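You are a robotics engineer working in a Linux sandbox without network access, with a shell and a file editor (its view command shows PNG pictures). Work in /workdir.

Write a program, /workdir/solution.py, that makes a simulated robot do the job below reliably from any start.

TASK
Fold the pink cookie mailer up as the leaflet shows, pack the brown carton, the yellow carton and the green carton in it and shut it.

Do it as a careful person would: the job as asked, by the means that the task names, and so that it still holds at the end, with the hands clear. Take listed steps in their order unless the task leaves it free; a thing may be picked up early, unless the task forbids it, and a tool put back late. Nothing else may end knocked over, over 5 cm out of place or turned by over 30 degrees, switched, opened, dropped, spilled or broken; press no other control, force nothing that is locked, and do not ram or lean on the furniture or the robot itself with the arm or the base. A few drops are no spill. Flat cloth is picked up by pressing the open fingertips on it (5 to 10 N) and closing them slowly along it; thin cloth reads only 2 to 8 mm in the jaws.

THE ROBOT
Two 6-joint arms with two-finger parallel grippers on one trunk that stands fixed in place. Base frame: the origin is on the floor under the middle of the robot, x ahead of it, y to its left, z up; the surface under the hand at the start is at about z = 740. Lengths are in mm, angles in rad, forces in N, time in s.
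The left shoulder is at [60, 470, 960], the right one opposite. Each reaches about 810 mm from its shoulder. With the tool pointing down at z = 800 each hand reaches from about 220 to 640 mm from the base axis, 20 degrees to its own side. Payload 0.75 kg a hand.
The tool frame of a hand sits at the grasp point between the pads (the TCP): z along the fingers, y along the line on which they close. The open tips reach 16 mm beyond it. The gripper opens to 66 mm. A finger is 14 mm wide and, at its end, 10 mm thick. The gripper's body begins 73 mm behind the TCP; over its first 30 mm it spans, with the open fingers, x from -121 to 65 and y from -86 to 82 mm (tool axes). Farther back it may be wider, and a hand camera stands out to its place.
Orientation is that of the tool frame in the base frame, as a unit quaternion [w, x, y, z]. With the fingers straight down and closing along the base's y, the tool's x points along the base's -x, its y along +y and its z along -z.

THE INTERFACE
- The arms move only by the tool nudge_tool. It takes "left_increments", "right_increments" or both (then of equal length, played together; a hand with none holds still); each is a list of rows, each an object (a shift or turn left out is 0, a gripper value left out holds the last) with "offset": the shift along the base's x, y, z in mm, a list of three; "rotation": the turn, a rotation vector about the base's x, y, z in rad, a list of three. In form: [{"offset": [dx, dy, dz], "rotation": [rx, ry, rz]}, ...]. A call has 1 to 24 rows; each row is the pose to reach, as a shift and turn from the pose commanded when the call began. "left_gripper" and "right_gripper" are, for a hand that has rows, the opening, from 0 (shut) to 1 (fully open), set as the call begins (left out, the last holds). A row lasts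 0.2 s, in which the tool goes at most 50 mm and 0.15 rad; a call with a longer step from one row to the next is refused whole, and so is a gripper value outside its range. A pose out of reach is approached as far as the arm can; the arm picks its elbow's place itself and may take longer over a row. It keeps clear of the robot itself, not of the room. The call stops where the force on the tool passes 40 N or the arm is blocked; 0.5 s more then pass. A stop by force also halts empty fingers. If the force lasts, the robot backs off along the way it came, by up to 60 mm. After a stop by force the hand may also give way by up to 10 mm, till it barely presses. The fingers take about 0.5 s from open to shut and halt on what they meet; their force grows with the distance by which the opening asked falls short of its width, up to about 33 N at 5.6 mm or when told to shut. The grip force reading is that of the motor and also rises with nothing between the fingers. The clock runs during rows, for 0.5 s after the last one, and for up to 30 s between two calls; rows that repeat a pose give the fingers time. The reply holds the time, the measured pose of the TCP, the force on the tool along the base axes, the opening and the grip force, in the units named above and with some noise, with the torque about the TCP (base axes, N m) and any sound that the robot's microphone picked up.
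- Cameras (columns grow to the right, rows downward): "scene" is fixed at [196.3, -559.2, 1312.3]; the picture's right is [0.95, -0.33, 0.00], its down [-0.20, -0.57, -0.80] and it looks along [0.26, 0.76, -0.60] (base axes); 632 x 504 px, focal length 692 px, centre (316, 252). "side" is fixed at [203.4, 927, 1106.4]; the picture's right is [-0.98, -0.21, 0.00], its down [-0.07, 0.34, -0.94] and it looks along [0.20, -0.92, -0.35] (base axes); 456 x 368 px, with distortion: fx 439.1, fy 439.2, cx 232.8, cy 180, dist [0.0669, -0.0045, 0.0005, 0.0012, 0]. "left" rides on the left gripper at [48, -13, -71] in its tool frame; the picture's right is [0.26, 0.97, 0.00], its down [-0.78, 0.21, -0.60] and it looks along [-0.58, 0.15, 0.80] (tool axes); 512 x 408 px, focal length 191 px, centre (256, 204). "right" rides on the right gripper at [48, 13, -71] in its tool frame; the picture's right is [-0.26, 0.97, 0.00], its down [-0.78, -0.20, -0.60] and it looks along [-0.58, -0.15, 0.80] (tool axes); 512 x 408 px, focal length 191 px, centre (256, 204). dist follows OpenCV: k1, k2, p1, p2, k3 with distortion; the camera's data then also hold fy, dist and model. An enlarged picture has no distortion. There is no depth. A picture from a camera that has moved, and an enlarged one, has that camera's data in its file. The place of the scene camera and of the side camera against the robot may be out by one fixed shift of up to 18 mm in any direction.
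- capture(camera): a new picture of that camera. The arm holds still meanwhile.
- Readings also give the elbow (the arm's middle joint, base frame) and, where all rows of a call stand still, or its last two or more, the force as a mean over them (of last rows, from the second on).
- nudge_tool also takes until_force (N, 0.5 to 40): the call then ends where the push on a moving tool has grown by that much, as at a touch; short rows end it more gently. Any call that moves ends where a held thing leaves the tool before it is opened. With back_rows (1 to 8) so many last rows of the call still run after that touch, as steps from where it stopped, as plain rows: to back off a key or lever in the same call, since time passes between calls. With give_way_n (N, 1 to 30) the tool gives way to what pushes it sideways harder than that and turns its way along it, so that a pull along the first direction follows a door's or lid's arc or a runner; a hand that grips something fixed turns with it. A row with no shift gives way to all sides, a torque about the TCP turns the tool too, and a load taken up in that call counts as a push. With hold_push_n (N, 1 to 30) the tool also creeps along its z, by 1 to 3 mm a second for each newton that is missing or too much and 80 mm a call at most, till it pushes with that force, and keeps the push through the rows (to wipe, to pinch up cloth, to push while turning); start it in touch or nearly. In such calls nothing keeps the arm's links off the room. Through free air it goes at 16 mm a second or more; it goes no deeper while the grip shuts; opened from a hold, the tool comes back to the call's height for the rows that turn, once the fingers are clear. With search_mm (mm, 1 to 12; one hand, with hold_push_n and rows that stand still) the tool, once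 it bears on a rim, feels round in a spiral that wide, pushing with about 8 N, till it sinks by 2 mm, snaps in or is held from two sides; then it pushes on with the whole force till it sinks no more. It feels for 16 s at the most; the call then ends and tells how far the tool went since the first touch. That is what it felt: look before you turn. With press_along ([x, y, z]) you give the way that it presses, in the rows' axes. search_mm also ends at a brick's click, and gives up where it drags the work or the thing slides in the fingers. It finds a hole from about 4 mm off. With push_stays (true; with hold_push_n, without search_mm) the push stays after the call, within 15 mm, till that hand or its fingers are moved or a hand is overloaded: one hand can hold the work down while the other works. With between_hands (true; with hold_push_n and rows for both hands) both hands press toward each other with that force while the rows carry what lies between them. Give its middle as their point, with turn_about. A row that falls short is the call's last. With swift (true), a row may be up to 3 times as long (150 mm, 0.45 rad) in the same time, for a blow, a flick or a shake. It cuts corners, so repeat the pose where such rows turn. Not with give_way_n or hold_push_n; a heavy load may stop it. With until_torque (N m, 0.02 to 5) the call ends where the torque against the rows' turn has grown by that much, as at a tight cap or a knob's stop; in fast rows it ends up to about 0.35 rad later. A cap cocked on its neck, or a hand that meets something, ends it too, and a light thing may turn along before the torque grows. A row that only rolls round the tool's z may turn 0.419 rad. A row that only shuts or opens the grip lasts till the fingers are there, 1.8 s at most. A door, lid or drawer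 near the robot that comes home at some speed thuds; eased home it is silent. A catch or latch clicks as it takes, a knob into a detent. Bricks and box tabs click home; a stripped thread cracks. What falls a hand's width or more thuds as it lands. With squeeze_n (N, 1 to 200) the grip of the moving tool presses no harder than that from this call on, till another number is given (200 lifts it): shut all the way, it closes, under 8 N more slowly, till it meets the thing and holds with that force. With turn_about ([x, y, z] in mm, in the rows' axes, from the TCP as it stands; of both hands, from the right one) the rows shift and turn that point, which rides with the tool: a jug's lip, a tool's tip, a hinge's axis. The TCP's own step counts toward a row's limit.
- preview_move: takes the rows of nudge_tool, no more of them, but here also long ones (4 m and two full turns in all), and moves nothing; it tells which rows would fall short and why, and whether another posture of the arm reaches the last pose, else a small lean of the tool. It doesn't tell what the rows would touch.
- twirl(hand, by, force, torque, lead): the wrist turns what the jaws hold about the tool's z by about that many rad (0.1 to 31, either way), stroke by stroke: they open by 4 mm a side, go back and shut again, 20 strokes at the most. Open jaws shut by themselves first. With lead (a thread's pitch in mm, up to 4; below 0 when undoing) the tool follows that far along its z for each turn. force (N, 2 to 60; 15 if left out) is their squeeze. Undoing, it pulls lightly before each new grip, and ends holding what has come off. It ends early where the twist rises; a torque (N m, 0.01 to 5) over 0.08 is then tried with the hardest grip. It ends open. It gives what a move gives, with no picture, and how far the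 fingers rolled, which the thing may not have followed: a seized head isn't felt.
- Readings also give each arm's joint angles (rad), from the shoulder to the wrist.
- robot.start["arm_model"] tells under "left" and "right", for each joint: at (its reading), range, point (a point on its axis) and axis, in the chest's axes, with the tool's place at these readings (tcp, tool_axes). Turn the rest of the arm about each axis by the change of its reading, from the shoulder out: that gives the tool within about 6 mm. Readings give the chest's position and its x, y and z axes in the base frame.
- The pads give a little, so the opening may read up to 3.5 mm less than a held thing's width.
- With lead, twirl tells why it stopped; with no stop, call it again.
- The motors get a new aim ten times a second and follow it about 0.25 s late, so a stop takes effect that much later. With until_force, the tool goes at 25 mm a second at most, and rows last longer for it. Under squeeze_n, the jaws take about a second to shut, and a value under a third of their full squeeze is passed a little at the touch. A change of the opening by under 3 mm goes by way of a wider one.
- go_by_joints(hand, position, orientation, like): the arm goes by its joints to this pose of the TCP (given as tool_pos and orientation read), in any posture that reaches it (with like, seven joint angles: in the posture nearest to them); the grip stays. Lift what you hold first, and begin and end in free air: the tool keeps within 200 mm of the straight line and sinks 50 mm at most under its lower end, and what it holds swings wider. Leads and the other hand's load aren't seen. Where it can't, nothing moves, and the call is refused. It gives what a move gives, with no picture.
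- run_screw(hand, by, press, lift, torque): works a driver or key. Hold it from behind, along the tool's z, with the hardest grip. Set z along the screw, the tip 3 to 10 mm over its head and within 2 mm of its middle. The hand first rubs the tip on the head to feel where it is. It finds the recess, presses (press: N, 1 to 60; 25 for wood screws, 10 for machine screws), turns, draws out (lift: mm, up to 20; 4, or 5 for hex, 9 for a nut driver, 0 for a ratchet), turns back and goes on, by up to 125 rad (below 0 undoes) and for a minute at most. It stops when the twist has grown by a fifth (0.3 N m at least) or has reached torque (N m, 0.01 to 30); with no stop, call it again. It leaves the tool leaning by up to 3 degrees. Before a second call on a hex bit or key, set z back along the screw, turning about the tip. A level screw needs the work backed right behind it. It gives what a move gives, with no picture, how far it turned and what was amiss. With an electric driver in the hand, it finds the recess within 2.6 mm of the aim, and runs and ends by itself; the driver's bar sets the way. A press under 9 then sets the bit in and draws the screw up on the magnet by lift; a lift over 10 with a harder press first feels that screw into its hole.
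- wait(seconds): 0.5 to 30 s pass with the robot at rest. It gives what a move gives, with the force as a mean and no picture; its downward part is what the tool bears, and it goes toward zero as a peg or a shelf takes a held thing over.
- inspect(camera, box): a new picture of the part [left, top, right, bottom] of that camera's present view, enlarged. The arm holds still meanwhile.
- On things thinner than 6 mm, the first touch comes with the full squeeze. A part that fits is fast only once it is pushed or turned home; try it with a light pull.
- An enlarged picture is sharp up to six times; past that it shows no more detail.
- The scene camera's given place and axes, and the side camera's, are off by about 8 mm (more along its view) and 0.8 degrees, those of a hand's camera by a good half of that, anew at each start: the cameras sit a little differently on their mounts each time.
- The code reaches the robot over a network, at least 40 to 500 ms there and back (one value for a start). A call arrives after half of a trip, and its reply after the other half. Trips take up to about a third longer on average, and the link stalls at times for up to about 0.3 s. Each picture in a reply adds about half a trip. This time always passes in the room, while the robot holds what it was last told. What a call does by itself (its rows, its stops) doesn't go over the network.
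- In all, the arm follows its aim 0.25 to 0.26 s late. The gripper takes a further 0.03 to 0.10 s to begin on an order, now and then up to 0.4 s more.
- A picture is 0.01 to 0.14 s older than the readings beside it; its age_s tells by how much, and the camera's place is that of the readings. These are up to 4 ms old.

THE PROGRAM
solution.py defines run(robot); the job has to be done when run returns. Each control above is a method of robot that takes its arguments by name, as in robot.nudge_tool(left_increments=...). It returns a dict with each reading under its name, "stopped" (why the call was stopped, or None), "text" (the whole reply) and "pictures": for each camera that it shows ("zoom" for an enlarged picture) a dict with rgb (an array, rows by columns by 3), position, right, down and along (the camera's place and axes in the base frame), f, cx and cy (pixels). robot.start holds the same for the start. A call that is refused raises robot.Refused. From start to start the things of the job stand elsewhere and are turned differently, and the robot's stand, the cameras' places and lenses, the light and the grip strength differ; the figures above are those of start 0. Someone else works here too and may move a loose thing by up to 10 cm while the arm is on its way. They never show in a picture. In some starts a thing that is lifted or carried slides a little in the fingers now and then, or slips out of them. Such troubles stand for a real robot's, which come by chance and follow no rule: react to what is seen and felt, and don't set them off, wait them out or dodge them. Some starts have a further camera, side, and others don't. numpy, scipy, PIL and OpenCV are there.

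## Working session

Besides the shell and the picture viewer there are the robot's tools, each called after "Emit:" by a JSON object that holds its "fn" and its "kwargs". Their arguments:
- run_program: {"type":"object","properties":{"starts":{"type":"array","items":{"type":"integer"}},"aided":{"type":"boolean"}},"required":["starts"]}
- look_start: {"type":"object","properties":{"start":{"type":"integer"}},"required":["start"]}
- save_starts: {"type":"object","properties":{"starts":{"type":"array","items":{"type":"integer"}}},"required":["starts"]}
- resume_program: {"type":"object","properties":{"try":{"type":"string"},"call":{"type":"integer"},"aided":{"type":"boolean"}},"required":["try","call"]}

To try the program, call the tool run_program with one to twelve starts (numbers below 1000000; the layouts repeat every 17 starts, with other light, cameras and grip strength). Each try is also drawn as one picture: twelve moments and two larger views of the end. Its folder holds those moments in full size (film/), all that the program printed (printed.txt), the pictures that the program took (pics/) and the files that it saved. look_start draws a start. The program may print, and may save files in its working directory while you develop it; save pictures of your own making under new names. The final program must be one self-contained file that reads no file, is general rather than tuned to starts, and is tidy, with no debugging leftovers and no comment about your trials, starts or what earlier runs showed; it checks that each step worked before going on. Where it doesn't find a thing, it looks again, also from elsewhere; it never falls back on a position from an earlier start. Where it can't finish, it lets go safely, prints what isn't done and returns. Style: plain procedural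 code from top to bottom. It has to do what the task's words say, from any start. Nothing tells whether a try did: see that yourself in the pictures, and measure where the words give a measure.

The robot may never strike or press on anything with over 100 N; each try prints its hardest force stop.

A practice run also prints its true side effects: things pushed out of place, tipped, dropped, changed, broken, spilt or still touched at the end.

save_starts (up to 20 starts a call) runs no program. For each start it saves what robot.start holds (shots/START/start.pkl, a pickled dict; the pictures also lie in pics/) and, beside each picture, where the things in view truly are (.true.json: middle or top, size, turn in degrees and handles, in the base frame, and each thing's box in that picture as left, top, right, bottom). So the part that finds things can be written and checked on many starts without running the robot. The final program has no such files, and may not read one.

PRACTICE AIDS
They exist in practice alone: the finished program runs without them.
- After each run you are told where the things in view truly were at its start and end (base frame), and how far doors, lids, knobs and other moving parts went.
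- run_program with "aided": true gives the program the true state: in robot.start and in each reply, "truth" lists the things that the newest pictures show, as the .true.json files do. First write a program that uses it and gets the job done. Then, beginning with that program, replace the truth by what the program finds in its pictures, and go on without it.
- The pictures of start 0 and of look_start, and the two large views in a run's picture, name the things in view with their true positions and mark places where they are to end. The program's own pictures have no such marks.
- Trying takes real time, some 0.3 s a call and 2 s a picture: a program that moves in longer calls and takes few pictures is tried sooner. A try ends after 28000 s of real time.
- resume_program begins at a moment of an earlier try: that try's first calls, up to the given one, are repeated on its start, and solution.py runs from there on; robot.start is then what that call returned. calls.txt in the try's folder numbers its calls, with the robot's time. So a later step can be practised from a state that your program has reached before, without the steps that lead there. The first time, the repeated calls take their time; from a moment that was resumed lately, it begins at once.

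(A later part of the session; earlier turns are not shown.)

```bash
cd /workdir/dev; cat st.py; cat st2.py; cat st3.py
```

```text
def world(R): return g.B[1].T@R
def slide(x,y,yaw,press=13):
    g.what='drag'; p0,a0=g.B[0],yaw_of(g.B[1]); p1=V(x,y,p0[2])
    def spot(h,t,k): return p0+(p1-p0)*k+rz(a0+(yaw-a0)*k)@t
    def cost(h,t): return sum(max(0,280-p[0])*3+max(0,math.hypot(p[0]-60,p[1]-470*SIDE[h])-610)*2+max(0,p[0]-450)*.3 for p in (spot(h,t,k) for k in (0,.5,1)))-abs(t[1])*.1
    T={h:min((V(u,SIDE[h]*v,3.3) for u,v in ((25,180),(25,125),(78,112),(160,105),(80,60),(150,60))),key=lambda t:cost(h,t)) for h in H2}; print(T)
    R={h:lean(90*SIDE[h],18,0) for h in H2}
    def W(k,dz,f=None): return {h:(spot(h,T[h],k)+Z*dz-R[h]@low(R[h]),R[h],NOF if f is None else f[h]) for h in H2}
    def play(seq,step,**kw): both({h:[w[h] for w in seq] for h in H2},step,**kw)
    down={h:-Z*press for h in H2}; pull={}
    for h in H2: d=spot(h,T[h],1)-spot(h,T[h],0); pull[h]=down[h]+d/max(norm(d),10)*.4*press
    goj2(W(0,70),{h:0 for h in H2}); play([W(0,8)],12); play([W(0,0),W(0,0,down)],3,free=False)
    grab={h:meas(h)[0]-W(0,0)[h][0] for h in H2}; play([W(k,0,pull) for k in np.linspace(0,1,6)],9,free=False); E=W(1,0,pull)
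    for _ in range(3):
        miss={h:(W(1,0)[h][0]+grab[h]-meas(h)[0])*V(1,1,0) for h in H2}; print('miss',miss,force('left'),force('right'))
        if max(norm(m) for m in miss.values())<3: break
        E={h:(E[h][0]+miss[h],*E[h][1:]) for h in H2}; play([E],5,free=False)
    g.B=(p1,rz(yaw)); play([W(1,0,down),W(1,0),W(1,10)],5,free=False); play([W(1,90)],30)
def wall_now(name,mock): return mock if mocked() else g.T[name]['now']
def front_up():
    h='left'; v=68; g.what='front'; R=ry(-3)@lean(90,28,-90); c=V(low(R)[0],-33,14)
    def pad(u,z,fu=0,fz=0): return C(V(u,v,z),R,c,V(fu,0,fz))
    goj(h,pad(-120,60),grip=66)
    hold('right',V(18,-20,0),world(lean(-90,33,90)),22)
    for k in range(8):
        refind(); b0=wall_now('front wall',(0,9,25,65)[min(k,3)])
        if b0>55: break
        e=-51.4-57.4*cos(b0); gap=min(57.4*sin(b0),18); z0=57.4*sin(b0)-gap
        go(h,pad(e-8,z0+7),step=7); go(h,pad(e-7,z0+3),step=2); settle(h)
        if b0<6:
            go(h,[pad(e-7,1),pad(e-7,1,0,-5)],step=2,free=False)
            held(h,[pad(e,1,3,-6),pad(e+1,1,8,-8),pad(e+1,1,8,-20)],4,22); print('push',at(h,c),g.B[1].T@force(h))
            W=[pad(e+1,1,11,0)]+[pad(-51.4-56*cos(b),1+56*sin(b),11*cos(b)+2*sin(b),3*cos(b)-11*sin(b)) for b in (5,10,20,30,40)]; top=40
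        else:
            top=115 if b0>14 else 68
            def z(b): return max(.5,57.4*sin(b)-gap) if b<=70 else np.interp(b,[70,95],[54-gap,36])
            W=[pad(e-3,z(b0))]+[pad(-51.4-(57.4*cos(b) if b<90 else z(b)/math.tan(math.radians(b))),z(b),np.interp(b,[b0,b0+8,60,90,115],[4,7,7,7,9])) for b in np.linspace(b0,top,14)]
        held(h,W,6,22); print('lifted',at(h,c),g.B[1].T@force(h),g.B[1].T@force('right')); see('',(-50,0,30),150)
        a=at(h,c); held(h,[pad(a[0]-15,min(a[2],38)),pad(-118 if top<90 else -95,min(a[2],38))],10,22)
    g.ang={'front':65}; p,R=g.aim[h]; go(h,(p+Z*50,R)); unhold('right',90); refind()
def reared(theta,pitch,v=62,s=27,push=0,turn=0):
    G=ry(pitch); Q=ry(theta)
    return C(V(51.4,0,1.35)+Q@V(-102.8,0,0)+G@V(0,v,s),G@lean(90,25,-90),f=Q@V(push,0,turn))
def carry(h,pose,x,y,yaw):
    p0,a0=g.B[0],yaw_of(g.B[1]); W=[]
    for k in np.linspace(0,1,5)[1:]: g.B=(p0+(V(x,y,p0[2])-p0)*k,rz(a0+(yaw-a0)*k)); W.append(pose())
    go(h,W,step=12,free=False)
def back_up():
    h,o='left','right'; g.what='back'; p,R,_=reared(0,0)
    goj(h,(p+Z*45+g.B[1]@V(-9,0,0),R),grip=66); go(h,(p+g.B[1]@V(-9,0,0),R),step=10); settle(h); go(h,[(p+g.B[1]@V(-9,0,0),R)],grip=0,free=False); show(h,'pinched'); g.ang={'front':90}
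    go(h,reared(0,0),free=False); carry(h,lambda:reared(0,0),298,135,-16); see('turned')
    hold(o,V(96,-72,0),ry(16)@lean(-90,20,0),20); save('held')
    pitch=lambda b:np.interp(b,[0,90,127],[0,10,27])
    b0=0
    for a in (30,60,90):
        held(h,[reared(b,pitch(b),push=np.interp(b,[0,70,90],[2,3,12]),turn=min(3.5,b/12)) for b in np.linspace(b0,a,6)[1:]],8,20,0); b0=a; see('rear %d'%a,(50,0,60),200); show(h)
    unhold(o,20); go(o,C(V(130,-200,120),lean(-90,15,0))); see('alone',(50,0,60),200); save('alone')
    for a in (110,126):
        go(h,[reared(b,pitch(b),push=np.interp(b,[90,126],[12,6]),turn=4) for b in np.linspace(b0,a,5)[1:]],step=8,free=False); b0=a; see('rear %d'%a,(50,0,60),200); show(h)
    call('wait',seconds=30); see('waited',(50,0,60),200)
    for a in (80,40,0):
        go(h,[reared(b,pitch(b),push=np.interp(b,[60,90,110,126],[0,6,8,6])) for b in np.linspace(b0,a,7)[1:]],step=12,free=False); b0=a; see('down %d'%a,(50,0,60),200)
    g.ang={'front':90,'back':78}; carry(h,lambda:reared(0,0),350,100,0); save('moved')
    go(h,[reared(0,k)[:2]+(-Z*4,) for k in (10,20,28)],step=8,free=False); see('front over'); call('wait',seconds=30)
    go(h,[reared(0,k) for k in (15,0,-10)],step=8,free=False); go(h,[reared(0,-10)],grip=50,free=False); p,R=g.aim[h]; go(h,(p-R[:,2]*70,R)); refind()
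def ori(h,fw,out,roll): return ry(fw)@lean(90*SIDE[h],out,roll*SIDE[h])
def table_at(x,xs,rows_): return [np.interp(x,xs,c) for c in zip(*rows_)]
def unpinch(h,back=0):
    if back: go(h,[reared(0,0)],step=8,free=False)
    go(h,[g.aim[h]],grip=50,free=False); p,R=g.aim[h]; go(h,(p-R[:,2]*60,R))
def need(ok,why):
    if not ok and not mocked(): raise SystemError(why)
def gripped(h): return 1.2<g.r[h+'_grip_width']<4.5
def front_up2():
    h,o='right','left'; v=-55; g.what='front'; R=rz(8)@ori(h,-4,33,-90); c=V(low(R)[0],33*np.sign(-R[0,1]),14)
    def pad(u,z,fu=0,fz=0): return C(V(u,v,z),R,c,V(fu,0,fz))
    goj(h,pad(-120,70),grip=66)
    hold(o,V(33,12,0),ori(o,20,24,90),16)
    for k in range(7):
        refind(); b0=wall_now('front wall',(0,65)[min(k,1)])
        if b0>52: break
        e=-51.4-57.4*cos(b0); gap=min(57.4*sin(b0),14); z0=57.4*sin(b0)-gap
        go(h,pad(e-7,z0+7),step=7); go(h,pad(e-6,z0+3),step=2); settle(h)
        if b0<5:
            go(h,[pad(e-6,1),pad(e-6,1,0,-5)],step=2,free=False)
            held(h,[pad(e,1,3,-6),pad(e+1,1,8,-8),pad(e+1,1,8,-20)],4,16)
        else: held(h,[pad(e-3,z0+2),pad(e+1,z0+2,7,-2)],4,16)
        gap=max(gap-2,0)
        def edge(b): return pad(-51.4-56.4*cos(b),57.4*sin(b)-gap,np.interp(b,[0,30,65],[9,7,4]),np.interp(b,[0,20,65],[1,2,-2]))
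        held(h,[edge(b) for b in np.linspace(b0,65,14)],6,16); print('lifted',at(h,c))
        held(h,[pad(-66,46-gap/2,4,-3),pad(-55,38,6,-2),pad(-37,35,8,-3)],6,16); see('',(-50,0,30),150)
        g.ang={'front':65}; held(h,[pad(-60,38),pad(-100,38),pad(-116,36)],12,16)
    need(b0>52,'front wall'); g.ang={'front':90}
    g.grip=27; p,R,_=reared(0,0); held(h,[(p+g.B[1]@V(-15,0,0),R),(p+g.B[1]@V(28,0,0),R)],8,16); go(h,(p,R,-Z*2),step=9,grip=0,free=False); show(h,'pinched')
    need(gripped(h),'pinch'); unhold(o,80); goj(o,(V(350,330,900),ori(o,0,0,0))); seat(h); refind()
def seat(h):
    p,R=g.aim[h]; go(h,[(p,R,-Z*6)],free=False); g.grip=tob(tip(h))[2]-1.35; print('grip',g.grip)
def reared(theta,pitch,v=-62,push=0,turn=0):
    G=ry(pitch); Q=ry(theta)
    return C(V(51.4,0,1.35)+Q@V(-102.8,0,0)+G@V(0,v,g.grip),G@ori('right',0,22,-90),f=Q@V(push,0,turn))
def back_up2(top=132):
    h,o='right','left'; g.what='back'
    go(h,reared(0,0),free=False); carry(h,lambda:reared(0,0),320,70,0); go(h,reared(0,14),free=False); carry(h,lambda:reared(0,14),286,30,-14); see('turned')
    hold(o,V(96,72,0),ori(o,14,25,0),18)
    pitch=lambda b:np.interp(b,[0,90,135],[14,15,38])
    held(h,[reared(b,pitch(b),push=np.interp(b,[0,70,90],[2,3,12]),turn=min(3.5,b/12)) for b in np.linspace(0,90,16)[1:]],8,18,0); see('rear 90',(50,0,60),200); show(h)
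    unhold(o,20); go(o,C(V(130,220,120),ori(o,0,15,0)))
    go(h,[reared(b,pitch(b),push=np.interp(b,[90,132],[12,7]),turn=4.5) for b in np.linspace(90,top,8)[1:]],step=8,free=False); show(h)
    call('wait',seconds=30); see('waited',(50,0,60),200)
    go(h,[reared(b,pitch(b),push=np.interp(b,[60,90,110,132],[0,6,8,7])) for b in np.linspace(top,50,12)[1:]],step=12,free=False)
    carry(h,lambda:reared(45,10),340,25,-7); go(h,[reared(b,b/5) for b in (35,20,10,0)],step=12,free=False)
    g.ang={'front':90,'back':68}; carry(h,lambda:reared(0,0),375,20,0)
    go(h,[reared(0,k)[:2]+(-Z*4,) for k in (10,20,28)],step=8,free=False); see('front over'); go(h,[reared(0,15)],step=8,free=False)
def front_over(h,top=158,b0=55):
    """the other hand holds the side panel"""
    s=SIDE[h]; g.what='over'; c=V(0,0,14); Rf=lambda b:ori(h,np.interp(b,[70,top],[0,-8]),10,-165)
    def pad(b,r,f=0): return C(V(-51.4-r*cos(b)-8*sin(b)**2,s*30,1.3+r*sin(b)-2*cos(b)),Rf(b),c,V(sin(b),0,cos(b))*f)
    goj(h,C(V(-115,s*30,85),Rf(0),c),grip=0); go(h,C(V(-113,s*30,22),Rf(0),c),step=12)
    g.ang_path=lambda k:{'front':50+(top-50)*k}
    held(h,[pad(b,np.interp(b,[40,70,110,top],[45,36,42,46]),max(0,b-60)/90*7) for b in np.linspace(35,top,16)],8,18); see('over',(-30,0,30),160); show(h); call('wait',seconds=30)
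    g.ang_path=lambda k:{'front':top+(88-top)*k}
    held(h,[pad(b,48,max(0,b-85)/65*7) for b in np.linspace(top,70,6)],12,18); p,R=g.aim[h]; go(h,(p+Z*60,R)); see('front',(-30,0,30),160)
def ear(h,k,wall=88,over=145,wait=5):
    """k=-1 front, +1 back"""
    s=SIDE[h]; g.what='ear'; name=('fear' if k<0 else 'bear')+h[0].upper(); c=V(0,0,14); W=[]
    for b in np.linspace(-35,over,13):
        w=wall if k<0 else wall+np.interp(b,[0,40,90,145],[0,6,0,-12]); up=V(k*cos(w),0,sin(w)); n=V(-k*sin(w),0,cos(w))
        e=V(0,s,0)*cos(b)+n*sin(b); m=n*cos(b)-V(0,s,0)*sin(b)
        R=ori(h,0,20,-165) if k<0 else ori(h,np.interp(b,[0,60],[10,-5]),50,-70)
        W.append(C(V(k*51.4,s*90,1.3)+up*(20 if k<0 else np.interp(b,[0,50],[30,17]))+e*np.interp(b,[25,60],[35,31])-m*11,R,c,m*np.clip(b/50,0,3)))
    p,R,_=W[0]; goj(h,(p+g.B[1]@V(0,s*60,70),R),grip=0); go(h,[(p+g.B[1]@V(0,s*40,12),R),W[0]],step=15)
    g.ang_path=lambda t:{name:max(0,-35+(over+35)*t)}
    go(h,W,step=9,free=False); see('ear in',(0,60*s,30),150); show(h); call('wait',seconds=wait)
    g.ang[name]=75; p,R,_=W[6]
    go(h,[w[:2] for w in W[-2:5:-2]]+[(p+g.B[1]@V(0,s*45,25),R),(p+g.B[1]@V(0,s*70,70),R)],step=14,free=False); see('ear out',(0,60*s,30),150)
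def pinch_front2(h):
    g.what='pinch'; s=SIDE[h]; p,R,_=C(V(-53,s*getattr(g,'pv',55),getattr(g,'pz',28)),ori(h,0,getattr(g,'pl',20),90)); goj(h,(p-R[:,2]*60,R),grip=50); go(h,(p,R),step=12); settle(h); go(h,[(p,R,-Z*2)],grip=0,free=False); show(h,'pinched'); need(gripped(h),'pinch')
def away(h): p,R=g.aim[h]; go(h,(p+g.B[1]@V(0,SIDE[h]*90,40),R))
def grasped(h,wall=90):
    Q=ry(wall-90); return C(V(-51.4,0,1.35)+Q@V(0,SIDE[h]*getattr(g,'pv',55),g.grip),Q@ori(h,0,getattr(g,'pl',20),90))
def TS(h,vv,z,t=0,fz=0,fw=0,u=2): return C(V(u,SIDE[h]*vv,z),ori(h,fw,t,-(180-2*min(t,45))),f=-Z*fz)
def side_wall2(h,pivot=213,tilt=10,fw=0):
    s=SIDE[h]; o=OTHER[h]; g.what='side'; S=h[0].upper(); near=((0,60*s,40),130)
    def T(vv,z,t=0,fz=0): return TS(h,vv,z,t,fz,fw*(1-t/45),2+fw*.7*(1-t/45)*min(z,60)/60)
    def roll(k): return tilted(lambda:grasped(o),s*k,-s*pivot)
    def A(b,r,t): return T(93+r*cos(b),1+r*sin(b),t)
    goj(h,T(265,90,45),grip=0)
    go(o,[roll(k) for k in np.linspace(0,tilt,4)],step=10,free=False); see('tilted')
    go(h,[T(240,35,45),T(192,30,45)],step=15)
    rows({h:line(T(192,30,45),A(22,90,45),n=8),o:[roll(k) for k in np.linspace(tilt,0,9)[1:]]},free=False); see('down')
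    g.ang_path=lambda k:{'outer'+S:min(90,25+80*k)}
    go(h,[A(*w) for w in ((40,88,45),(55,88,45),(70,88,30),(85,88,12),(95,86,0))],step=8,free=False); see('swept',*near)
    need(g.T[h+' outer wall']['now']>72,'outer wall'); g.ang['top'+S]=80
    go(h,line(T(86,87),T(112,87),n=3),grip=52,step=50,free=False); see('open',*near)
    go(h,[T(95,86),T(82,76),T(74,60)],step=8,free=False); see('roll',*near)
    g.ang['inner'+S]=80
    go(h,[T(74,18)],step=8,free=False); see('down',*near); show(h); save('rolled'+S)
def cornered(h,w,out=0,fz=0):
    Q=ry(90-w); R=Q@ori(h,0,55,-90); return C(V(51.4,0,1.35)+Q@V(-23,SIDE[h]*80,22)-R[:,2]*out,R,f=-Z*fz)
def corner(h,w):
    g.what='corner'; goj(h,cornered(h,w,70),grip=66); go(h,cornered(h,w,25),step=15); settle(h); go(h,cornered(h,w),step=8); see('at corner')
    go(h,[cornered(h,w)],grip=0,squeeze_n=20,free=False); show(h,'corner')
    g.ang_path=lambda k:{'back':w+(88-w)*k}
    go(h,[cornered(h,b,0,2) for b in np.linspace(w,92,6)],step=6,free=False); see('upright'); show(h)
def side_click(h,fw=-12):
    s=SIDE[h]; S=h[0].upper(); near=((0,60*s,40),130); g.ang['inner'+S]=100
    def T(vv,z,fz=0): return TS(h,vv,z,0,fz,fw,0)
    def step(w,*t,**kw): r=go(h,T(*t),grip=w,step=3,free=False,**kw); see('%d %s'%(w,t),*near); show(h); return 'click' in r['text']
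    step(36,80,20); step(22,85,23); step(0,89,26); go(h,T(89,26,17),step=3,free=False)
    for n in (15,12,9):
        if step(0,89,26,17,squeeze_n=n): break
    go(h,[T(89,24)],grip=40,squeeze_n=200,free=False); see('let go',*near); go(h,TS(h,89,85,0,0,fw,-10))
def top_press(h,fw=-12):
    g.what='top'
    def T(z,fz=0): return TS(h,88,z,0,fz,fw,-3)
    go(h,T(80),grip=0); go(h,T(66),step=5)
    for f in (12,22): go(h,[T(62),T(62,f)],step=4,free=False); see('top %d'%f,(0,60*SIDE[h],40),130); show(h)
    go(h,[T(63),T(100)],step=10,free=False)
```

```bash
cd /workdir/dev; cat coll.py; cat mock.py; cat vt.sh mk.sh sh.sh; cat opt.py; cat cal2.py; cat vis1.py
```

```text
def hand_boxes(h,w):
    B=[]
    for s in (1,-1):
        for z0,z1,x0,x1,t in ((0,14,-9,8,9.7),(-15,0,-15,11,13),(-32,-15,-22,15,19),(-57,-32,-30,27,27),(-73,-57,-22,20,27)):
            B.append(('tip' if z1==14 else 'finger',(x0,min(s*w/2,s*(w/2+t)),z0),(x1,max(s*w/2,s*(w/2+t)),z1)))
    y=-13*SIDE[h]
    return B+[('rail',(-24,-82,-97),(20,82,-73)),('plate',(-42,-82,-101),(32,82,-95)),('cam',(20,y-13,-93),(65,y+13,-68)),('d405',(-121,-23,-138),(-68,23,-93)),('mount',(-70,-20,-136),(-40,20,-112)),('body',(-44,-24,-132),(16,24,-86)),('wrist',(-32,-32,-235),(32,32,-130))]
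def box_points(lo,hi,step=9):
    ax=[np.linspace(a,b,max(2,math.ceil((b-a)/step)+1)) for a,b in zip(lo,hi)]; X=np.stack(np.meshgrid(*ax),-1).reshape(-1,3)
    return X[((X==lo)|(X==hi)).sum(1)>=2]
_HP={}
def hand_points(h,w):
    k=(h,round(w))
    if k not in _HP:
        B=hand_boxes(h,w); X=[box_points(np.array(b[1],float),np.array(b[2],float)) for b in B]; _HP[k]=(np.vstack(X),np.concatenate([[b[0]]*len(x) for b,x in zip(B,X)]))
    return _HP[k]
def to_boxes(X,B):
    lo=np.array([b[1] for b in B]); hi=np.array([b[2] for b in B]); d=np.maximum(lo-X[:,None],X[:,None]-hi)
    return np.linalg.norm(np.maximum(d,0),axis=2)+np.minimum(d.max(2),0)
_PP={}
for n_,p_ in PANELS.items():
    poly_=np.array(p_[3],np.float32); lo_,hi_=poly_.min(0),poly_.max(0)
    pts_=[(u,v) for u in np.arange(lo_[0]+3,hi_[0],6) for v in np.arange(lo_[1]+3,hi_[1],6) if cv2.pointPolygonTest(poly_,(float(u),float(v)),False)>0]
    pts_+=[tuple(x) for a,b in zip(poly_,np.roll(poly_,-1,0)) for x in np.linspace(a,b,max(2,int(norm(a-b)/4)))]
    _PP[n_]=np.c_[np.array(pts_),np.full(len(pts_),1.2)]
def clearance(pose,w,ang,only=None):
    """pose: hand -> (p,R). Returns {pair: distance}"""
    out={}; F=panel_frames(ang); W={}
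    for h in pose:
        X,N=hand_points(h,w[h]); W[h]=X@pose[h][1].T+pose[h][0]
    for h in pose:
        if only and h not in only: continue
        X,N=hand_points(h,w[h]); p,R=pose[h]; B=hand_boxes(h,w[h]); o=OTHER[h]; m=N!='tip'
        i=W[h][m][:,2].argmin()
        if N[m][i]!='finger' or W[h][m][i,2]<741: out[h[0]+':'+N[m][i]+'-table']=W[h][m][i,2]-742.5
        d=to_boxes(W[h],[('',(-200,-560,775),(187,560,848))])[:,0]; out[h[0]+':'+N[d.argmin()]+'-stand']=d.min()
        d=(getattr(g,'leaf',600)+(W[h][:,2]-740)*.25-W[h][:,0]); out[h[0]+':'+N[d.argmin()]+'-leaflet']=d.min()
        if o in pose:
            for a,b in ((h,o),(o,h)):
                Bb=hand_boxes(b,w[b]); d=to_boxes((W[a]-pose[b][0])@pose[b][1],Bb); i,j=np.unravel_index(d.argmin(),d.shape); nm={a:hand_points(a,w[a])[1][i],b:Bb[j][0]}
                k='l:%s-r:%s'%(nm['left'],nm['right']); out[k]=min(out.get(k,99),d.min())
        for n,X in _PP.items():
            d=to_boxes((tow(X@F[n][0].T+F[n][1])-p)@R,B).min(0)-1.2
            for j in np.where(d<6)[0]:
                if abs(F[n][0][2,2])>.999 and F[n][1][2]<1 and B[j][0] in('tip','finger'): continue
                k=h[0]+':'+B[j][0]+'-'+n; out[k]=min(out.get(k,99),d[j])
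    return out
def vet(ps):
    n=max(len(v) for v in ps.values()); worst={}; ang=getattr(g,'ang',{}); A=getattr(g,'ang_path',None); g.ang_path=None
    for i in sorted(set(np.linspace(0,n-1,min(n,14)).round().astype(int))):
        pose={h:(ps[h][min(i,len(ps[h])-1)][:2] if h in ps else g.aim[h]) for h in H2}
        for k,d in clearance(pose,g.w,ang|(A((i+1)/n) if A else {}),ps).items():
            if d<(12 if '-r:' in k or 'stand' in k or 'leaflet' in k else 6 if 'table' in k else 3) and d<worst.get(k,(99,))[0]: worst[k]=(d,i)
    if A: g.ang=ang|A(1)
    if worst: print('   VET',g.n,getattr(g,'what',''),' '.join('%s %.0f@%d/%d'%(k,d,i,n) for k,(d,i) in worst.items()))
    for h,v in ps.items():
        q=g.q[h]; rg=g.range[h]
        for i,w in enumerate(v):
            q2=tik(h,w[0],w[1],q)
            if norm(tfk(h,q2)[0]-w[0])>.5 or (q2<rg[:,0]+.05).any() or (q2>rg[:,1]-.05).any() or q2[2]<.2 or np.abs(q2-q).max()>.35 or q2[4]<.4: print('   REACH',g.n,getattr(g,'what',''),h,i,n,np.round(q2,2).tolist()); break
            q=q2
_rows=rows
def rows(ps,grip=None,*a,**kw):
    if grip: g.w.update(grip)
    if getattr(g,'mock',0): vet(ps)
    return _rows(ps,grip,*a,**kw)
"""Runs solution.py on an ideal kinematic robot: only for vetting paths."""
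import sys,pickle,numpy as np
ns={}; exec(compile(open('/workdir/solution.py').read(),'solution.py','exec'),ns); g=ns['g']; g.mock=1
from scipy.spatial.transform import Rotation as Rot
class R:
    Refused=Exception
    def __init__(s): s.start=pickle.load(open('/workdir/shots/12/start.pkl','rb')); s.t=0
    def reply(s):
        r=dict(s.start); r['text']=''; r['t']=s.t
        for h in ns['H2']:
            q=ns['tik'](h,*g.aim[h],g.q[h]); p,M=ns['fk'](h,q); x,y,z,w=Rot.from_matrix(M).as_quat()
            r[h+'_tool_pos']=p; r[h+'_orientation']=[w,x,y,z]; r[h+'_joint angles']=np.insert(q,2,0); r[h+'_grip_width']=g.w[h]
        return r
    def nudge_tool(s,**k): s.t+=.9+.2*len(k.get('left_increments') or k['right_increments']); return s.reply()
    def inspect(s,**k): s.t+=.4; return s.reply()
    capture=wait=go_by_joints=inspect
import os; os.chdir('/tmp'); r=R()
ld=ns['load']
def load(robot,path): ld(robot,path); g.mock=1; ns['upd'](robot.reply())
ns['load']=load; ns['show']=ns['angles']=lambda *a,**k:None
ns['main'](r); print('mock time %.0f s, calls %d'%(r.t,g.n))
#!/bin/bash
cd /workdir/dev; ./mk.sh lib3.py model.py vis1.py cal2.py coll.py ex.py st.py st2.py st3.py st4.py $EXTRA e.py; python3 mock.py 2>&1 | grep -E 'VET|REACH|mock|Err|line' | sed -E "s/ [lr]:(tip|finger)-(${1:-inner|outer|top|front|fear|bear})[LR]? -?[0-9]+@[0-9/]+//g" | grep -E ':|REACH|mock|line'
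#!/bin/bash
cd /workdir/dev; cat "$@" > /workdir/solution.py; python3 chk.py
#!/bin/bash
# sheet of the pictures of the newest (or given) run: sh.sh cols width [run] [pattern]
cd /workdir; d=${3:-$(ls -d runs/*/ | tail -1)}; python3 dev/sheet.py v/a.png ${1:-4} ${2:-400} $(ls $d/pics/*${4:-}*.png | grep -v '/000_' | tail -${5:-24})
"""offline: best hand orientations along a fingertip path"""
import pickle,numpy as np,itertools,sys
exec(compile(open('/workdir/solution.py').read(),'solution.py','exec'))
class Rb: start=pickle.load(open('/workdir/shots/12/start.pkl','rb'))
init(Rb); g.B=(V(375,20,740),rz(0)); g.leaf=570
def ori(h,fw,out,roll): return ry(fw)@lean(90*SIDE[h],out,roll*SIDE[h])
def cloud(ang,skip=()):
    F=panel_frames(ang); X=[];N=[]
    for n,P in _PP.items():
        if n in skip or (abs(F[n][0][2,2])>.999 and F[n][1][2]<1): continue
        X.append((P@F[n][0].T+F[n][1])[::2]); N+=[n]*len(X[-1])
    return (np.vstack(X),np.array(N)) if X else (np.zeros((0,3)),np.array([]))
def clear(h,p,R,w,cl,tgt=(),other=None):
    """p,R in the box frame"""
    B=hand_boxes(h,w); lo=np.array([b[1] for b in B],np.float32); hi=np.array([b[2] for b in B],np.float32); X,N=cl; res={}
    if len(X):
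        Y=((X-p)@R).astype(np.float32); m=(abs(Y[:,0]+28)<110)&(abs(Y[:,1])<100)&(Y[:,2]<30)
        if m.any():
            Y=Y[m]; d=np.maximum(np.maximum(lo-Y[:,None],Y[:,None]-hi).max(2),-30)-1.2; n=N[m]
            t=np.isin(n,tgt); near=np.array([b[2][2]>-40 and b[0] in('tip','finger') for b in B]); d[np.ix_(t,near)]+=14
            i,j=np.unravel_index(d.argmin(),d.shape); res[B[j][0]+'-'+n[i]]=d[i,j]
    K=np.array([[(lo,hi)[a][:,0],(lo,hi)[b][:,1],(lo,hi)[c][:,2]] for a in(0,1) for b in(0,1) for c in(0,1)]).transpose(0,2,1); big=np.array([b[0] not in('tip','finger') for b in B])
    Kb=K[:,big].reshape(-1,3)@R.T+p; W=tow(Kb); res['table']=Kb[:,2].min()-8; res['stand']=np.maximum(W[:,0]-187,W[:,2]-840).min()-6; res['leaf']=(g.leaf+(W[:,2]-740)*.25-W[:,0]).min()-6
    if other is not None:
        Y=((other-p)@R).astype(np.float32); m=(abs(Y[:,0]+28)<130)&(abs(Y[:,1])<120)
        if m.any(): res['hand']=np.maximum(lo-Y[m][:,None],Y[m][:,None]-hi).max(2).min()-8
    k=min(res,key=res.get); return res[k],k
def other_cloud(h,p,R,w): return hand_points(h,w)[0][::3]@R.T+p
def plan(h,steps,FW=range(-30,31,10),OUT=range(0,46,9),ROLL=range(-210,121,30),want=8,smooth=2.,q5=.42):
    """steps: (tip, corner, w, ang, targets, other)"""
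    O=list(itertools.product(FW,OUT,ROLL)); RS=[ori(h,*o) for o in O]; cost=None; back=[]; info=[]; Qp=None
    for t,c,w,ang,tgt,oth in steps:
        cl=cloud(ang); row=[]; inf=[]; Q=[]
        for o,R in zip(O,RS):
            p=np.array(t)-R@c; d,k=clear(h,p,R,w,cl,tgt,oth); e=max(0,want-d)**1.5+.002*(abs(o[0])+abs(o[1])); q=None
            if e<40:
                q=solve(h,tow(p),g.B[1]@R)
                if q is None or q[4]<q5 or q[2]<.45 or abs(q[5])>2.85: e+=100; k='REACH'
            q=np.zeros(6) if q is None else q
            row.append(e); inf.append((d,k,q[3],q[4],q[5])); Q.append(q)
        row=np.array(row); info.append(inf); Q=np.array(Q)
        if cost is None: cost=row
        else: T=np.abs(Qp[:,None,3:]-Q[None,:,3:]).sum(2); M=cost[:,None]+smooth*(T*.3+T**2*.5); back.append(M.argmin(0)); cost=M.min(0)+row
        Qp=Q
    i=cost.argmin(); seq=[i]
    for b in back[::-1]: seq.append(b[seq[-1]])
    for k,i in enumerate(seq[::-1]): print(k,np.round(steps[k][0]),O[i],'%.0f %s q %.1f %.1f %.1f'%info[k][i])
def fixed(h,steps,O):
    cls=[cloud(s[3]) for s in steps]; out=[]
    for o in O:
        R=ori(h,*o); res=[]; Q=[]
        for (t,c,w,ang,tgt,oth),cl in zip(steps,cls):
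            p=np.array(t)-R@c; res.append(clear(h,p,R,w,cl,tgt,oth)); Q.append(solve(h,tow(p),g.B[1]@R))
        if all(q is not None for q in Q): Q=np.array(Q); out.append((min(res),o,Q[:,4].min(),Q[0,3],abs(Q[:,5]).max()))
    for r in sorted(out,reverse=True)[:14]: print('%.0f %s'%r[0],r[1],'q5 %.2f q4 %.1f q6 %.1f'%r[2:])
def finger_marks(w):
    X=[];T=[];N=[]
    for s in (1,-1):
        a=V(4.9,s*(w/2+1.2),15); b=V(4.9,s*w/2,15); d=V(-4.9,s*w/2,15)
        for P0,P1 in ((a+V(*FS[:2],-1)*[1,s,1]*11,a),(b,d),(d,d+V(*FS[2:],-1)*[1,s,1]*16)):
            t=(P1-P0)/np.linalg.norm(P1-P0)
            for k in np.linspace(.08,.92,10): X.append(P0+(P1-P0)*k); T.append(t); N.append(X[-1]-V(0,s*(w/2+3.5),6))
    return np.array(X),np.array(T),np.array(N)
def blank_hits(c,R,t,span):
    M=pinkness(c['rgb']); Y=c['rgb'].astype(np.float32).mean(2)
    dark=Y<.45*np.median(Y[M>.06]) if (M>.06).any() else Y<60
    dark=cv2.dilate(cv2.morphologyEx(dark.astype(np.uint8),cv2.MORPH_OPEN,np.ones((9,9))),np.ones((5,5))).astype(np.float32)
    X=PT@R.T+t; q,n=image_normals(c,X,TG@R.T,NR@R.T); off,st,before=edge_hits(M,q,n,span); tgt=q+n*off[:,None]
    ok=in_view(c,X,q)&(st>.025)&(before>.04)&(sample(dark,tgt[None])[0]<.5)
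    return PT[ok],n[ok],tgt[ok]
def finger_hits(c,p,R,w):
    o=finger_offset(c,p,R,w)[0]; X,T,N=finger_marks(w); z=c['f']/190
    Y=-cv2.GaussianBlur(c['rgb'].astype(np.float32).mean(2),(0,0),.7)
    W=(X+o)@R.T+p; q,n=image_normals(c,W,T@R.T,N@R.T); off,st,_=edge_hits(Y,q,n,z); ok=(st>12)&in_view(c,W,q)
    return X[ok],n[ok]/z,(q+n*off[:,None])[ok]
SIG=np.r_[.015,.015,.015,.05,.05,.08,5,5,5,.01,.01,.01,1,1,1.5]
def bundle(views):
    t0,R0=g.B
    def res(x):
        out=[x[:15]/SIG*.7,x[15:30]/SIG*.7,x[30:]/V(50,50,2,20)*.7]; Rb=rz(x[33])@R0; tb=t0+x[30:33]
        for v in views:
            k=x[:15] if v['h']=='left' else x[15:30]; c=hand_cam(v['h'],v['q'],v['c'],k); X,n,tgt=v['hits']
            t,R=tfk(v['h'],v['q'],k) if v['fing'] else (tb,Rb)
            out.append(((proj(c,X@R.T+t)-tgt)*n).sum(1)*(1 if v['fing'] else .5))
        return np.concatenate(out)
    r=least_squares(res,np.r_[g.k['left'],g.k['right'],0,0,0,0],loss='soft_l1',f_scale=.5,x_scale=np.r_[SIG,SIG,10,10,2,1],max_nfev=25); x=r.x
    g.k={'left':x[:15],'right':x[15:30]}; g.B=(t0+x[30:33],rz(x[33])@R0)
    for h in H2: g.aim[h]=meas(h)
    print('bundle',np.median(abs(r.fun))*2,x[30:]); [print('  ',k[:6]*1000,k[6:9],k[9:12]*1000,k[12:]) for k in g.k.values()]
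def snap(h,box=None):
    r=cap(h) if box is None else call('inspect',camera=h,box=box)
    return hand_cam(h,jq(h),list(r['pictures'].values())[0],g.k[h])
def feasible(h,p,R,q=None,m=.12):
    q=tik(h,p,R,g.q[h] if q is None else q); rg=g.range[h]
    return norm(tfk(h,q)[0]-p)<.2 and (q>rg[:,0]+m).all() and (q<rg[:,1]-m).all() and q[2]>.3
def park(h): return V(330,SIDE[h]*380,1010),DOWN
def calibrate():
    rng=np.random.default_rng(1); views=[]
    for h in H2:
        s=SIDE[h]; go(OTHER[h],park(OTHER[h])); go(h,(V(330,s*100+30,960),DOWN))
        for tilt,lean,roll in [(0,0,0),(40,10,40),(15,-30,85),(-20,10,60),(10,-40,0),(45,-15,-40),(15,15,-85),(-15,-25,-50)]:
            for tries in range(2000):
                j=rng.normal(size=3)*tries/30
                R=rx(-s*(tilt+j[0]))@ry(lean+j[1])@rz(s*roll+j[2])@DOWN
                p=g.B[0]+V(rng.uniform(-80,100),s*rng.uniform(-80,220),rng.uniform(100,140))
                pts=[p+R@V(x,y,z) for x,y,z in [(-125,0,-110),(-125,0,-150),(65,0,-70),(0,90,-73),(0,-90,-73),(0,0,-220),(0,33,15),(0,-33,15)]]
                if any(a[2]<800 or (a[0]<230 and a[2]<890) or a[0]>590 for a in pts): continue
                c=p+R@g.mount[h][0]; d=R@V(-.3,s*.08,.95); hit=tob(c+d*(740-c[2])/d[2])
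                if -50<hit[0]<150 and abs(hit[1])<130 and solve(h,p,R) is not None and solve(h,p,R)[4]>.3: break
            goj(h,(p,R)); c=snap(h); q=jq(h); b=fit_flat(c,g.B[1],g.B[0])
            if b: views.append(dict(h=h,q=q,c=c,fing=0,hits=blank_hits(c,b[0],b[1],1.5)))
            if tilt in (0,10): views.append(dict(h=h,q=q,c=c,fing=1,hits=finger_hits(c,*meas(h),g.r[h+'_grip_width'])))
        c=snap(h,[170,120,345,260]); views.append(dict(h=h,q=jq(h),c=c,fing=1,hits=finger_hits(c,*meas(h),g.r[h+'_grip_width'])))
        goj(h,(V(330,s*100+30,960),DOWN))
    bundle(views)
def overlay(c,name,ang={},hands=()):
    im=cv2.resize(c['rgb'],None,fx=2,fy=2,interpolation=cv2.INTER_CUBIC)[...,::-1].copy(); F=panel_frames(ang)
    def poly(X,col):
        X=np.concatenate([np.linspace(a,b,max(2,int(norm(a-b)/3))) for a,b in zip(X,np.roll(X,-1,0))]); ok=(X-c['position'])@c['along']>10
        for q in proj(c,X[ok])*2: cv2.circle(im,(int(np.clip(q[0],-9,9999)),int(np.clip(q[1],-9,9999))),1,col,-1)
    for n,p in PANELS.items(): poly(tow(np.array([V(*a,T_CARD) for a in p[3]])@F[n][0].T+F[n][1]),(0,255,0))
    for h in hands:
        p,R=meas(h); w=g.r[h+'_grip_width']/2
        for s in (1,-1): poly(np.array([V(7,s*w,13.8),V(-7,s*w,13.8),V(-7,s*(w+9.7),13.8),V(7,s*(w+9.7),13.8)])@R.T+p,(0,255,255))
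    cv2.imwrite('ov_%s.png'%name,im)
from scipy.optimize import least_squares
def cam_axes(c): return np.array([c['right'],c['down'],c['along']])
def pinkness(rgb):
    f=cv2.GaussianBlur(rgb.astype(np.float32),(0,0),.7); return (f[...,0]+f[...,2]-2*f[...,1])/(f.sum(2)+150)
def edge_hits(img,q,n,span,half=1.5):
    """strongest fall of img along n near each q: offset, strength, value before"""
    k=int(round(half*4)); s=np.arange(-span-half,span+half+.01,.25)
    m=sample(img,q[:,None]+n[:,None]*s[None,:,None]); d=m[:,:-2*k]-m[:,2*k:]
    j=d.argmax(1); i=np.arange(len(j))
    w=np.clip(d-.7*d[i,j][:,None],0,None)*(abs(np.arange(d.shape[1])-j[:,None])<8)
    return (w*s[k:-k]).sum(1)/(w.sum(1)+1e-9),d[i,j],m[i,j]
def in_view(c,X,q,m=3):
    H,W=c['rgb'].shape[:2]
    return ((X-c['position'])@c['along']>20)&(q[...,0]>m)&(q[...,0]<W-m)&(q[...,1]>m)&(q[...,1]<H-m)
def image_normals(c,X,T,N):
    q=proj(c,X); t=proj(c,X+T*.5)-q; n=np.stack([t[:,1],-t[:,0]],1)
    n*=np.sign((n*(proj(c,X+N*.5)-q)).sum(1))[:,None]
    return q,n/(np.linalg.norm(n,axis=1)[:,None]+1e-9)
def finger_offset(c,p,R,w):
    """where the fingertips truly are in the camera's view: shift in tool axes"""
    Y=-cv2.GaussianBlur(c['rgb'].astype(np.float32).mean(2),(0,0),.7); X=[];T=[];N=[]
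    for s in (1,-1):
        a=V(4.9,s*(w/2+1.2),15); b=V(4.9,s*w/2,15); d=V(-4.9,s*w/2,15)
        for P0,P1 in ((a+V(*FS[:2],-1)*[1,s,1]*11,a),(b,d),(d,d+V(*FS[2:],-1)*[1,s,1]*16)):
            t=(P1-P0)/np.linalg.norm(P1-P0)
            for k in np.linspace(.08,.92,10): X.append(P0+(P1-P0)*k); T.append(t); N.append(X[-1]-V(0,s*(w/2+3.5),6))
    X,T,N=(np.array(v)@R.T for v in (X,T,N)); X+=p; z=c['f']/190
    def score(o):
        q,n=image_normals(c,X+R@o,T,N); return np.minimum(sample(Y,(q-2.2*z*n)[None])-sample(Y,(q+2.2*z*n)[None]),40).mean()
    side=R.T@np.array([c['right'],c['down'],c['along']]).T
    o=max((side@V(a,b,d) for a in np.arange(-10,10.1,1.25) for b in np.arange(-10,10.1,1.25) for d in (-6,0,6)),key=score)
    for span in (3,1.5,1):
        q,n=image_normals(c,X+R@o,T,N); off,st,_=edge_hits(Y,q,n,span*z); ok=(st>12)&in_view(c,X,q); tgt=q+n*off[:,None]
        r=least_squares(lambda x:((proj(c,X+R@x)-tgt)*n).sum(1)[ok]/z,o,loss='cauchy',f_scale=.3); o=r.x
    return o,(abs(r.fun)<.5).sum()/len(X),np.median(abs(r.fun))
FS=[.204,.452,-.398,.105]
PT=np.array([r[1] for r in RIM if not r[3]]); NR=np.array([r[2] for r in RIM if not r[3]]); TG=np.cross(NR,[0,0,1])
def fit_flat(c,R,t,coarse=9):
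    M=pinkness(c['rgb']); Y=c['rgb'].astype(np.float32).mean(2); C=c['position']
    dark=Y<.45*np.median(Y[M>.06]) if (M>.06).any() else Y<60
    dark=cv2.dilate(cv2.morphologyEx(dark.astype(np.uint8),cv2.MORPH_OPEN,np.ones((9,9))),np.ones((5,5))).astype(np.float32)
    starts=[(R,t)]
    if coarse:
        S=cv2.GaussianBlur(np.where(dark>0,0,np.where((M>.035),1.,-1.)).astype(np.float32),(0,0),2)
        Xi=(PT-NR*6)[::2]@R.T+t; Xo=(PT+NR*8)[::2]@R.T+t; ks=np.arange(-coarse,coarse+.1,1.5); A=cam_axes(c); piv=C+60*c['along']
        W=np.radians([(a,b,d) for a in ks for b in ks for d in ks[::2]])@A; Q=Rot.from_rotvec(W).as_matrix()
        def val(X):
            X=np.einsum('kij,nj->kni',Q,X-C)+C; q=proj(c,X); return sample(S,q)*in_view(c,X,q)
        a,b=val(Xi),val(Xo); sc=(np.minimum(a,-b)).sum(1); starts=[]
        for k in np.argsort(-sc)[:3]: starts.append((Q[k]@R,Q[k]@(t-C)+C))
    best=None
    for R,t in starts:
        for sp in (10,7,5,3,2,1.5):
            X=PT@R.T+t; q,n=image_normals(c,X,TG@R.T,NR@R.T); off,st,before=edge_hits(M,q,n,sp); tgt=q+n*off[:,None]
            ok=in_view(c,X,q)&(st>.025)&(before>.04)&(sample(dark,tgt[None])[0]<.5)
            if ok.sum()<20: break
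            cen=X[ok].mean(0); Xk=X[ok]-cen
            r=least_squares(lambda x:np.r_[((proj(c,Xk@rv(x[3:]/200).T+cen+x[:3])-tgt[ok])*n[ok]).sum(1),x*.02],np.zeros(6),loss='cauchy',f_scale=max(.4,sp/5))
            Qk=rv(r.x[3:]/200); R=Qk@R; t=Qk@(t-cen)+cen+r.x[:3]
        else:
            good=(abs(r.fun[:-6])<.6).sum()
            if best is None or good>best[2]:
                J=r.jac[:-6]; best=(R,t,good,ok.sum(),J,cen)
    return best
```

```bash
cd /workdir; ls runs/087_start12 runs/087_start12/film runs/087_start12/pics | head -80; ls start0/pics; tail -30 runs/087_start12/printed.txt
```

```text
runs/087_start12:
calls.txt
film
film.png
log.pkl
pics
printed.txt
solution.py
state_rolledR.pkl
state_sideR.pkl

runs/087_start12/film:
00_589s.png
01_589s.png
02_621s.png
03_621s.png
04_621s.png
05_621s.png
06_655s.png
07_655s.png
08_655s.png
09_655s.png
10_677s.png
11_677s.png

runs/087_start12/pics:
296_zoom.json
296_zoom.png
300_zoom.json
300_zoom.png
303_zoom.json
303_zoom.png
306_zoom.json
306_zoom.png
308_zoom.json
308_zoom.png
310_zoom.json
310_zoom.png
312_zoom.json
312_zoom.png
314_zoom.json
314_zoom.png
317_zoom.json
317_zoom.png
319_zoom.json
319_zoom.png
322_zoom.json
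322_zoom.png
325_zoom.json
325_zoom.png
327_zoom.json
327_zoom.png
329_zoom.json
329_zoom.png
334_zoom.json
334_zoom.png
336_zoom.json
336_zoom.png
342_zoom.json
342_zoom.png
000_left.json
000_left.png
000_right.json
000_right.png
000_scene.json
000_scene.png
000_side.json
000_side.png
256 tilted ANG bw=90 fw=90 lbe=89? lfe=89? liw=84 low=90 lwt=95 rbe=72 rfe=79 [370.0, 31.0, 765.0] 1.0 15
259 down ANG bw=86 fw=89 lbe=89? lfe=89? liw=84 low=90 lwt=95 rbe=74 rfe=80 riw=11 row=25 rwt=12 [372.0, 26.0, 742.0] 1.0 0
262 swept ANG bw=86? fw=90 lbe=89 lfe=89? liw=84 low=90 lwt=95 rbe=90 rfe=90 riw=11 row=90 rwt=17 [371.0, 25.0, 741.0] 0.0 0
264 open ANG bw=86? fw=90 lbe=89 lfe=89? liw=84 low=90 lwt=95 rbe=89 rfe=89 riw=7 row=86 rwt=39 [371.0, 25.0, 741.0] 0.0 0
266 roll ANG bw=86? fw=90 lbe=89 lfe=89? liw=84 low=90 lwt=95 rbe=90 rfe=90 riw=9 row=90 rwt=86 [371.0, 25.0, 741.0] 0.0 0
268 down ANG bw=85 fw=90 lbe=89 lfe=89? liw=84 low=90 lwt=95 rbe=90 rfe=90 riw=43 row=90 rwt=97 [371.0, 25.0, 741.0] 0.0 0
268  r tip [ -2.8 -73.9  17.7] err [-2.2  0.  -0.3] F [-2.3 -2.9  2.2] w 52.3 0.6 
SAVED rolledR call 268 t 641.9
270 36 (80, 20) ANG bw=85 fw=90 lbe=89 lfe=89? liw=84 low=90 lwt=95 rbe=89 rfe=89 riw=53 row=90 rwt=97 [371.0, 24.0, 741.0] 0.0 0
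270  r tip [ -2.  -79.2  18. ] err [-2.   0.8 -2. ] F [ 2.3  7.3 -2. ] w 36.1 1.1 
   > stopped in row 2 (right hand): the held thing left the tool; the commanded pose is now the measured one
273 22 (85, 23) ANG bw=86 fw=90 lbe=89 lfe=89? liw=85 low=90 lwt=95 rbe=89 rfe=89 riw=84 row=89 rwt=76 [371.0, 25.0, 742.0] 1.0 0
273  r tip [  1.2 -84.4  27.2] err [1.1 0.4 4.2] F [ 1.1  1.8 -0.6] w 22.2 1.2 
275 0 (89, 26) ANG bw=86 fw=90 lbe=89 lfe=89? liw=85 low=90 lwt=94 rbe=90 rfe=90 riw=111 row=90 rwt=69 [374.0, 26.0, 742.0] 1.0 0
275  r tip [  5.  -88.1  29.2] err [4.9 0.8 3.2] F [ 3.4  4.3 -5.5] w 8.5 32.7 
278 0 (89, 26, 17) ANG bw=86 fw=90 lbe=89 lfe=89? liw=85 low=90 lwt=94 rbe=90 rfe=90 riw=110 row=90 rwt=70 [373.0, 26.0, 742.0] 1.0 0
278  r tip [  3.4 -89.5  27.6] err [ 3.3 -0.6  1.6] F [ 5.1  6.4 13.8] w 9.0 16.9 
280 0 (89, 26, 17) ANG bw=86 fw=90 lbe=89? lfe=89? liw=85 low=90 lwt=94 rbe=90 rfe=90 riw=109 row=90 rwt=72 [372.0, 25.0, 742.0] 1.0 0
280  r tip [  3.1 -89.8  27.4] err [ 3.1 -0.9  1.3] F [ 5.7  5.1 11.7] w 9.2 13.2 
282 0 (89, 26, 17) ANG bw=86 fw=90 lbe=89? lfe=89? liw=85 low=90 lwt=94 rbe=90 rfe=90 riw=105 row=90 rwt=75 [372.0, 25.0, 742.0] 1.0 0
282  r tip [  2.  -90.   27.1] err [ 2.  -1.1  1.1] F [ 2.9  2.3 10.1] w 9.3 10.5 
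284 let go ANG bw=86 fw=90 lbe=89? lfe=89? liw=85 low=90 lwt=94 rbe=89 rfe=90 riw=103 row=90 rwt=76 [372.0, 25.0, 742.0] 1.0 0
   > heard: click
289 top 12 ANG bw=86? fw=90 lbe=89? lfe=89? liw=85 low=90 lwt=94 rbe=89 rfe=89 riw=98 row=90 rwt=81 [371.0, 24.0, 742.0] 0.0 0
289  r tip [ -3.5 -87.9  63.2] err [-0.6 -0.   1.2] F [2.7 2.3 7.5] w 0.0 24.8 
291 top 22 ANG bw=86? fw=90 lbe=89? lfe=89? liw=85 low=90 lwt=94 rbe=89 rfe=89 riw=88 row=89 rwt=91 [371.0, 24.0, 742.0] 0.0 0
291  r tip [ -3.8 -88.3  62. ] err [-0.9 -0.5 -0. ] F [ 6.8 11.5 16.6] w 0.0 24.9 
297  ANG bw=86? fw=90? lbe=89? lfe=89? liw=85 low=90 lwt=94 rbe=89 rfe=89 riw=87 row=90 rwt=92 [371.0, 23.0, 741.0] 0.0 0
SAVED sideR call 297 t 676.3
```

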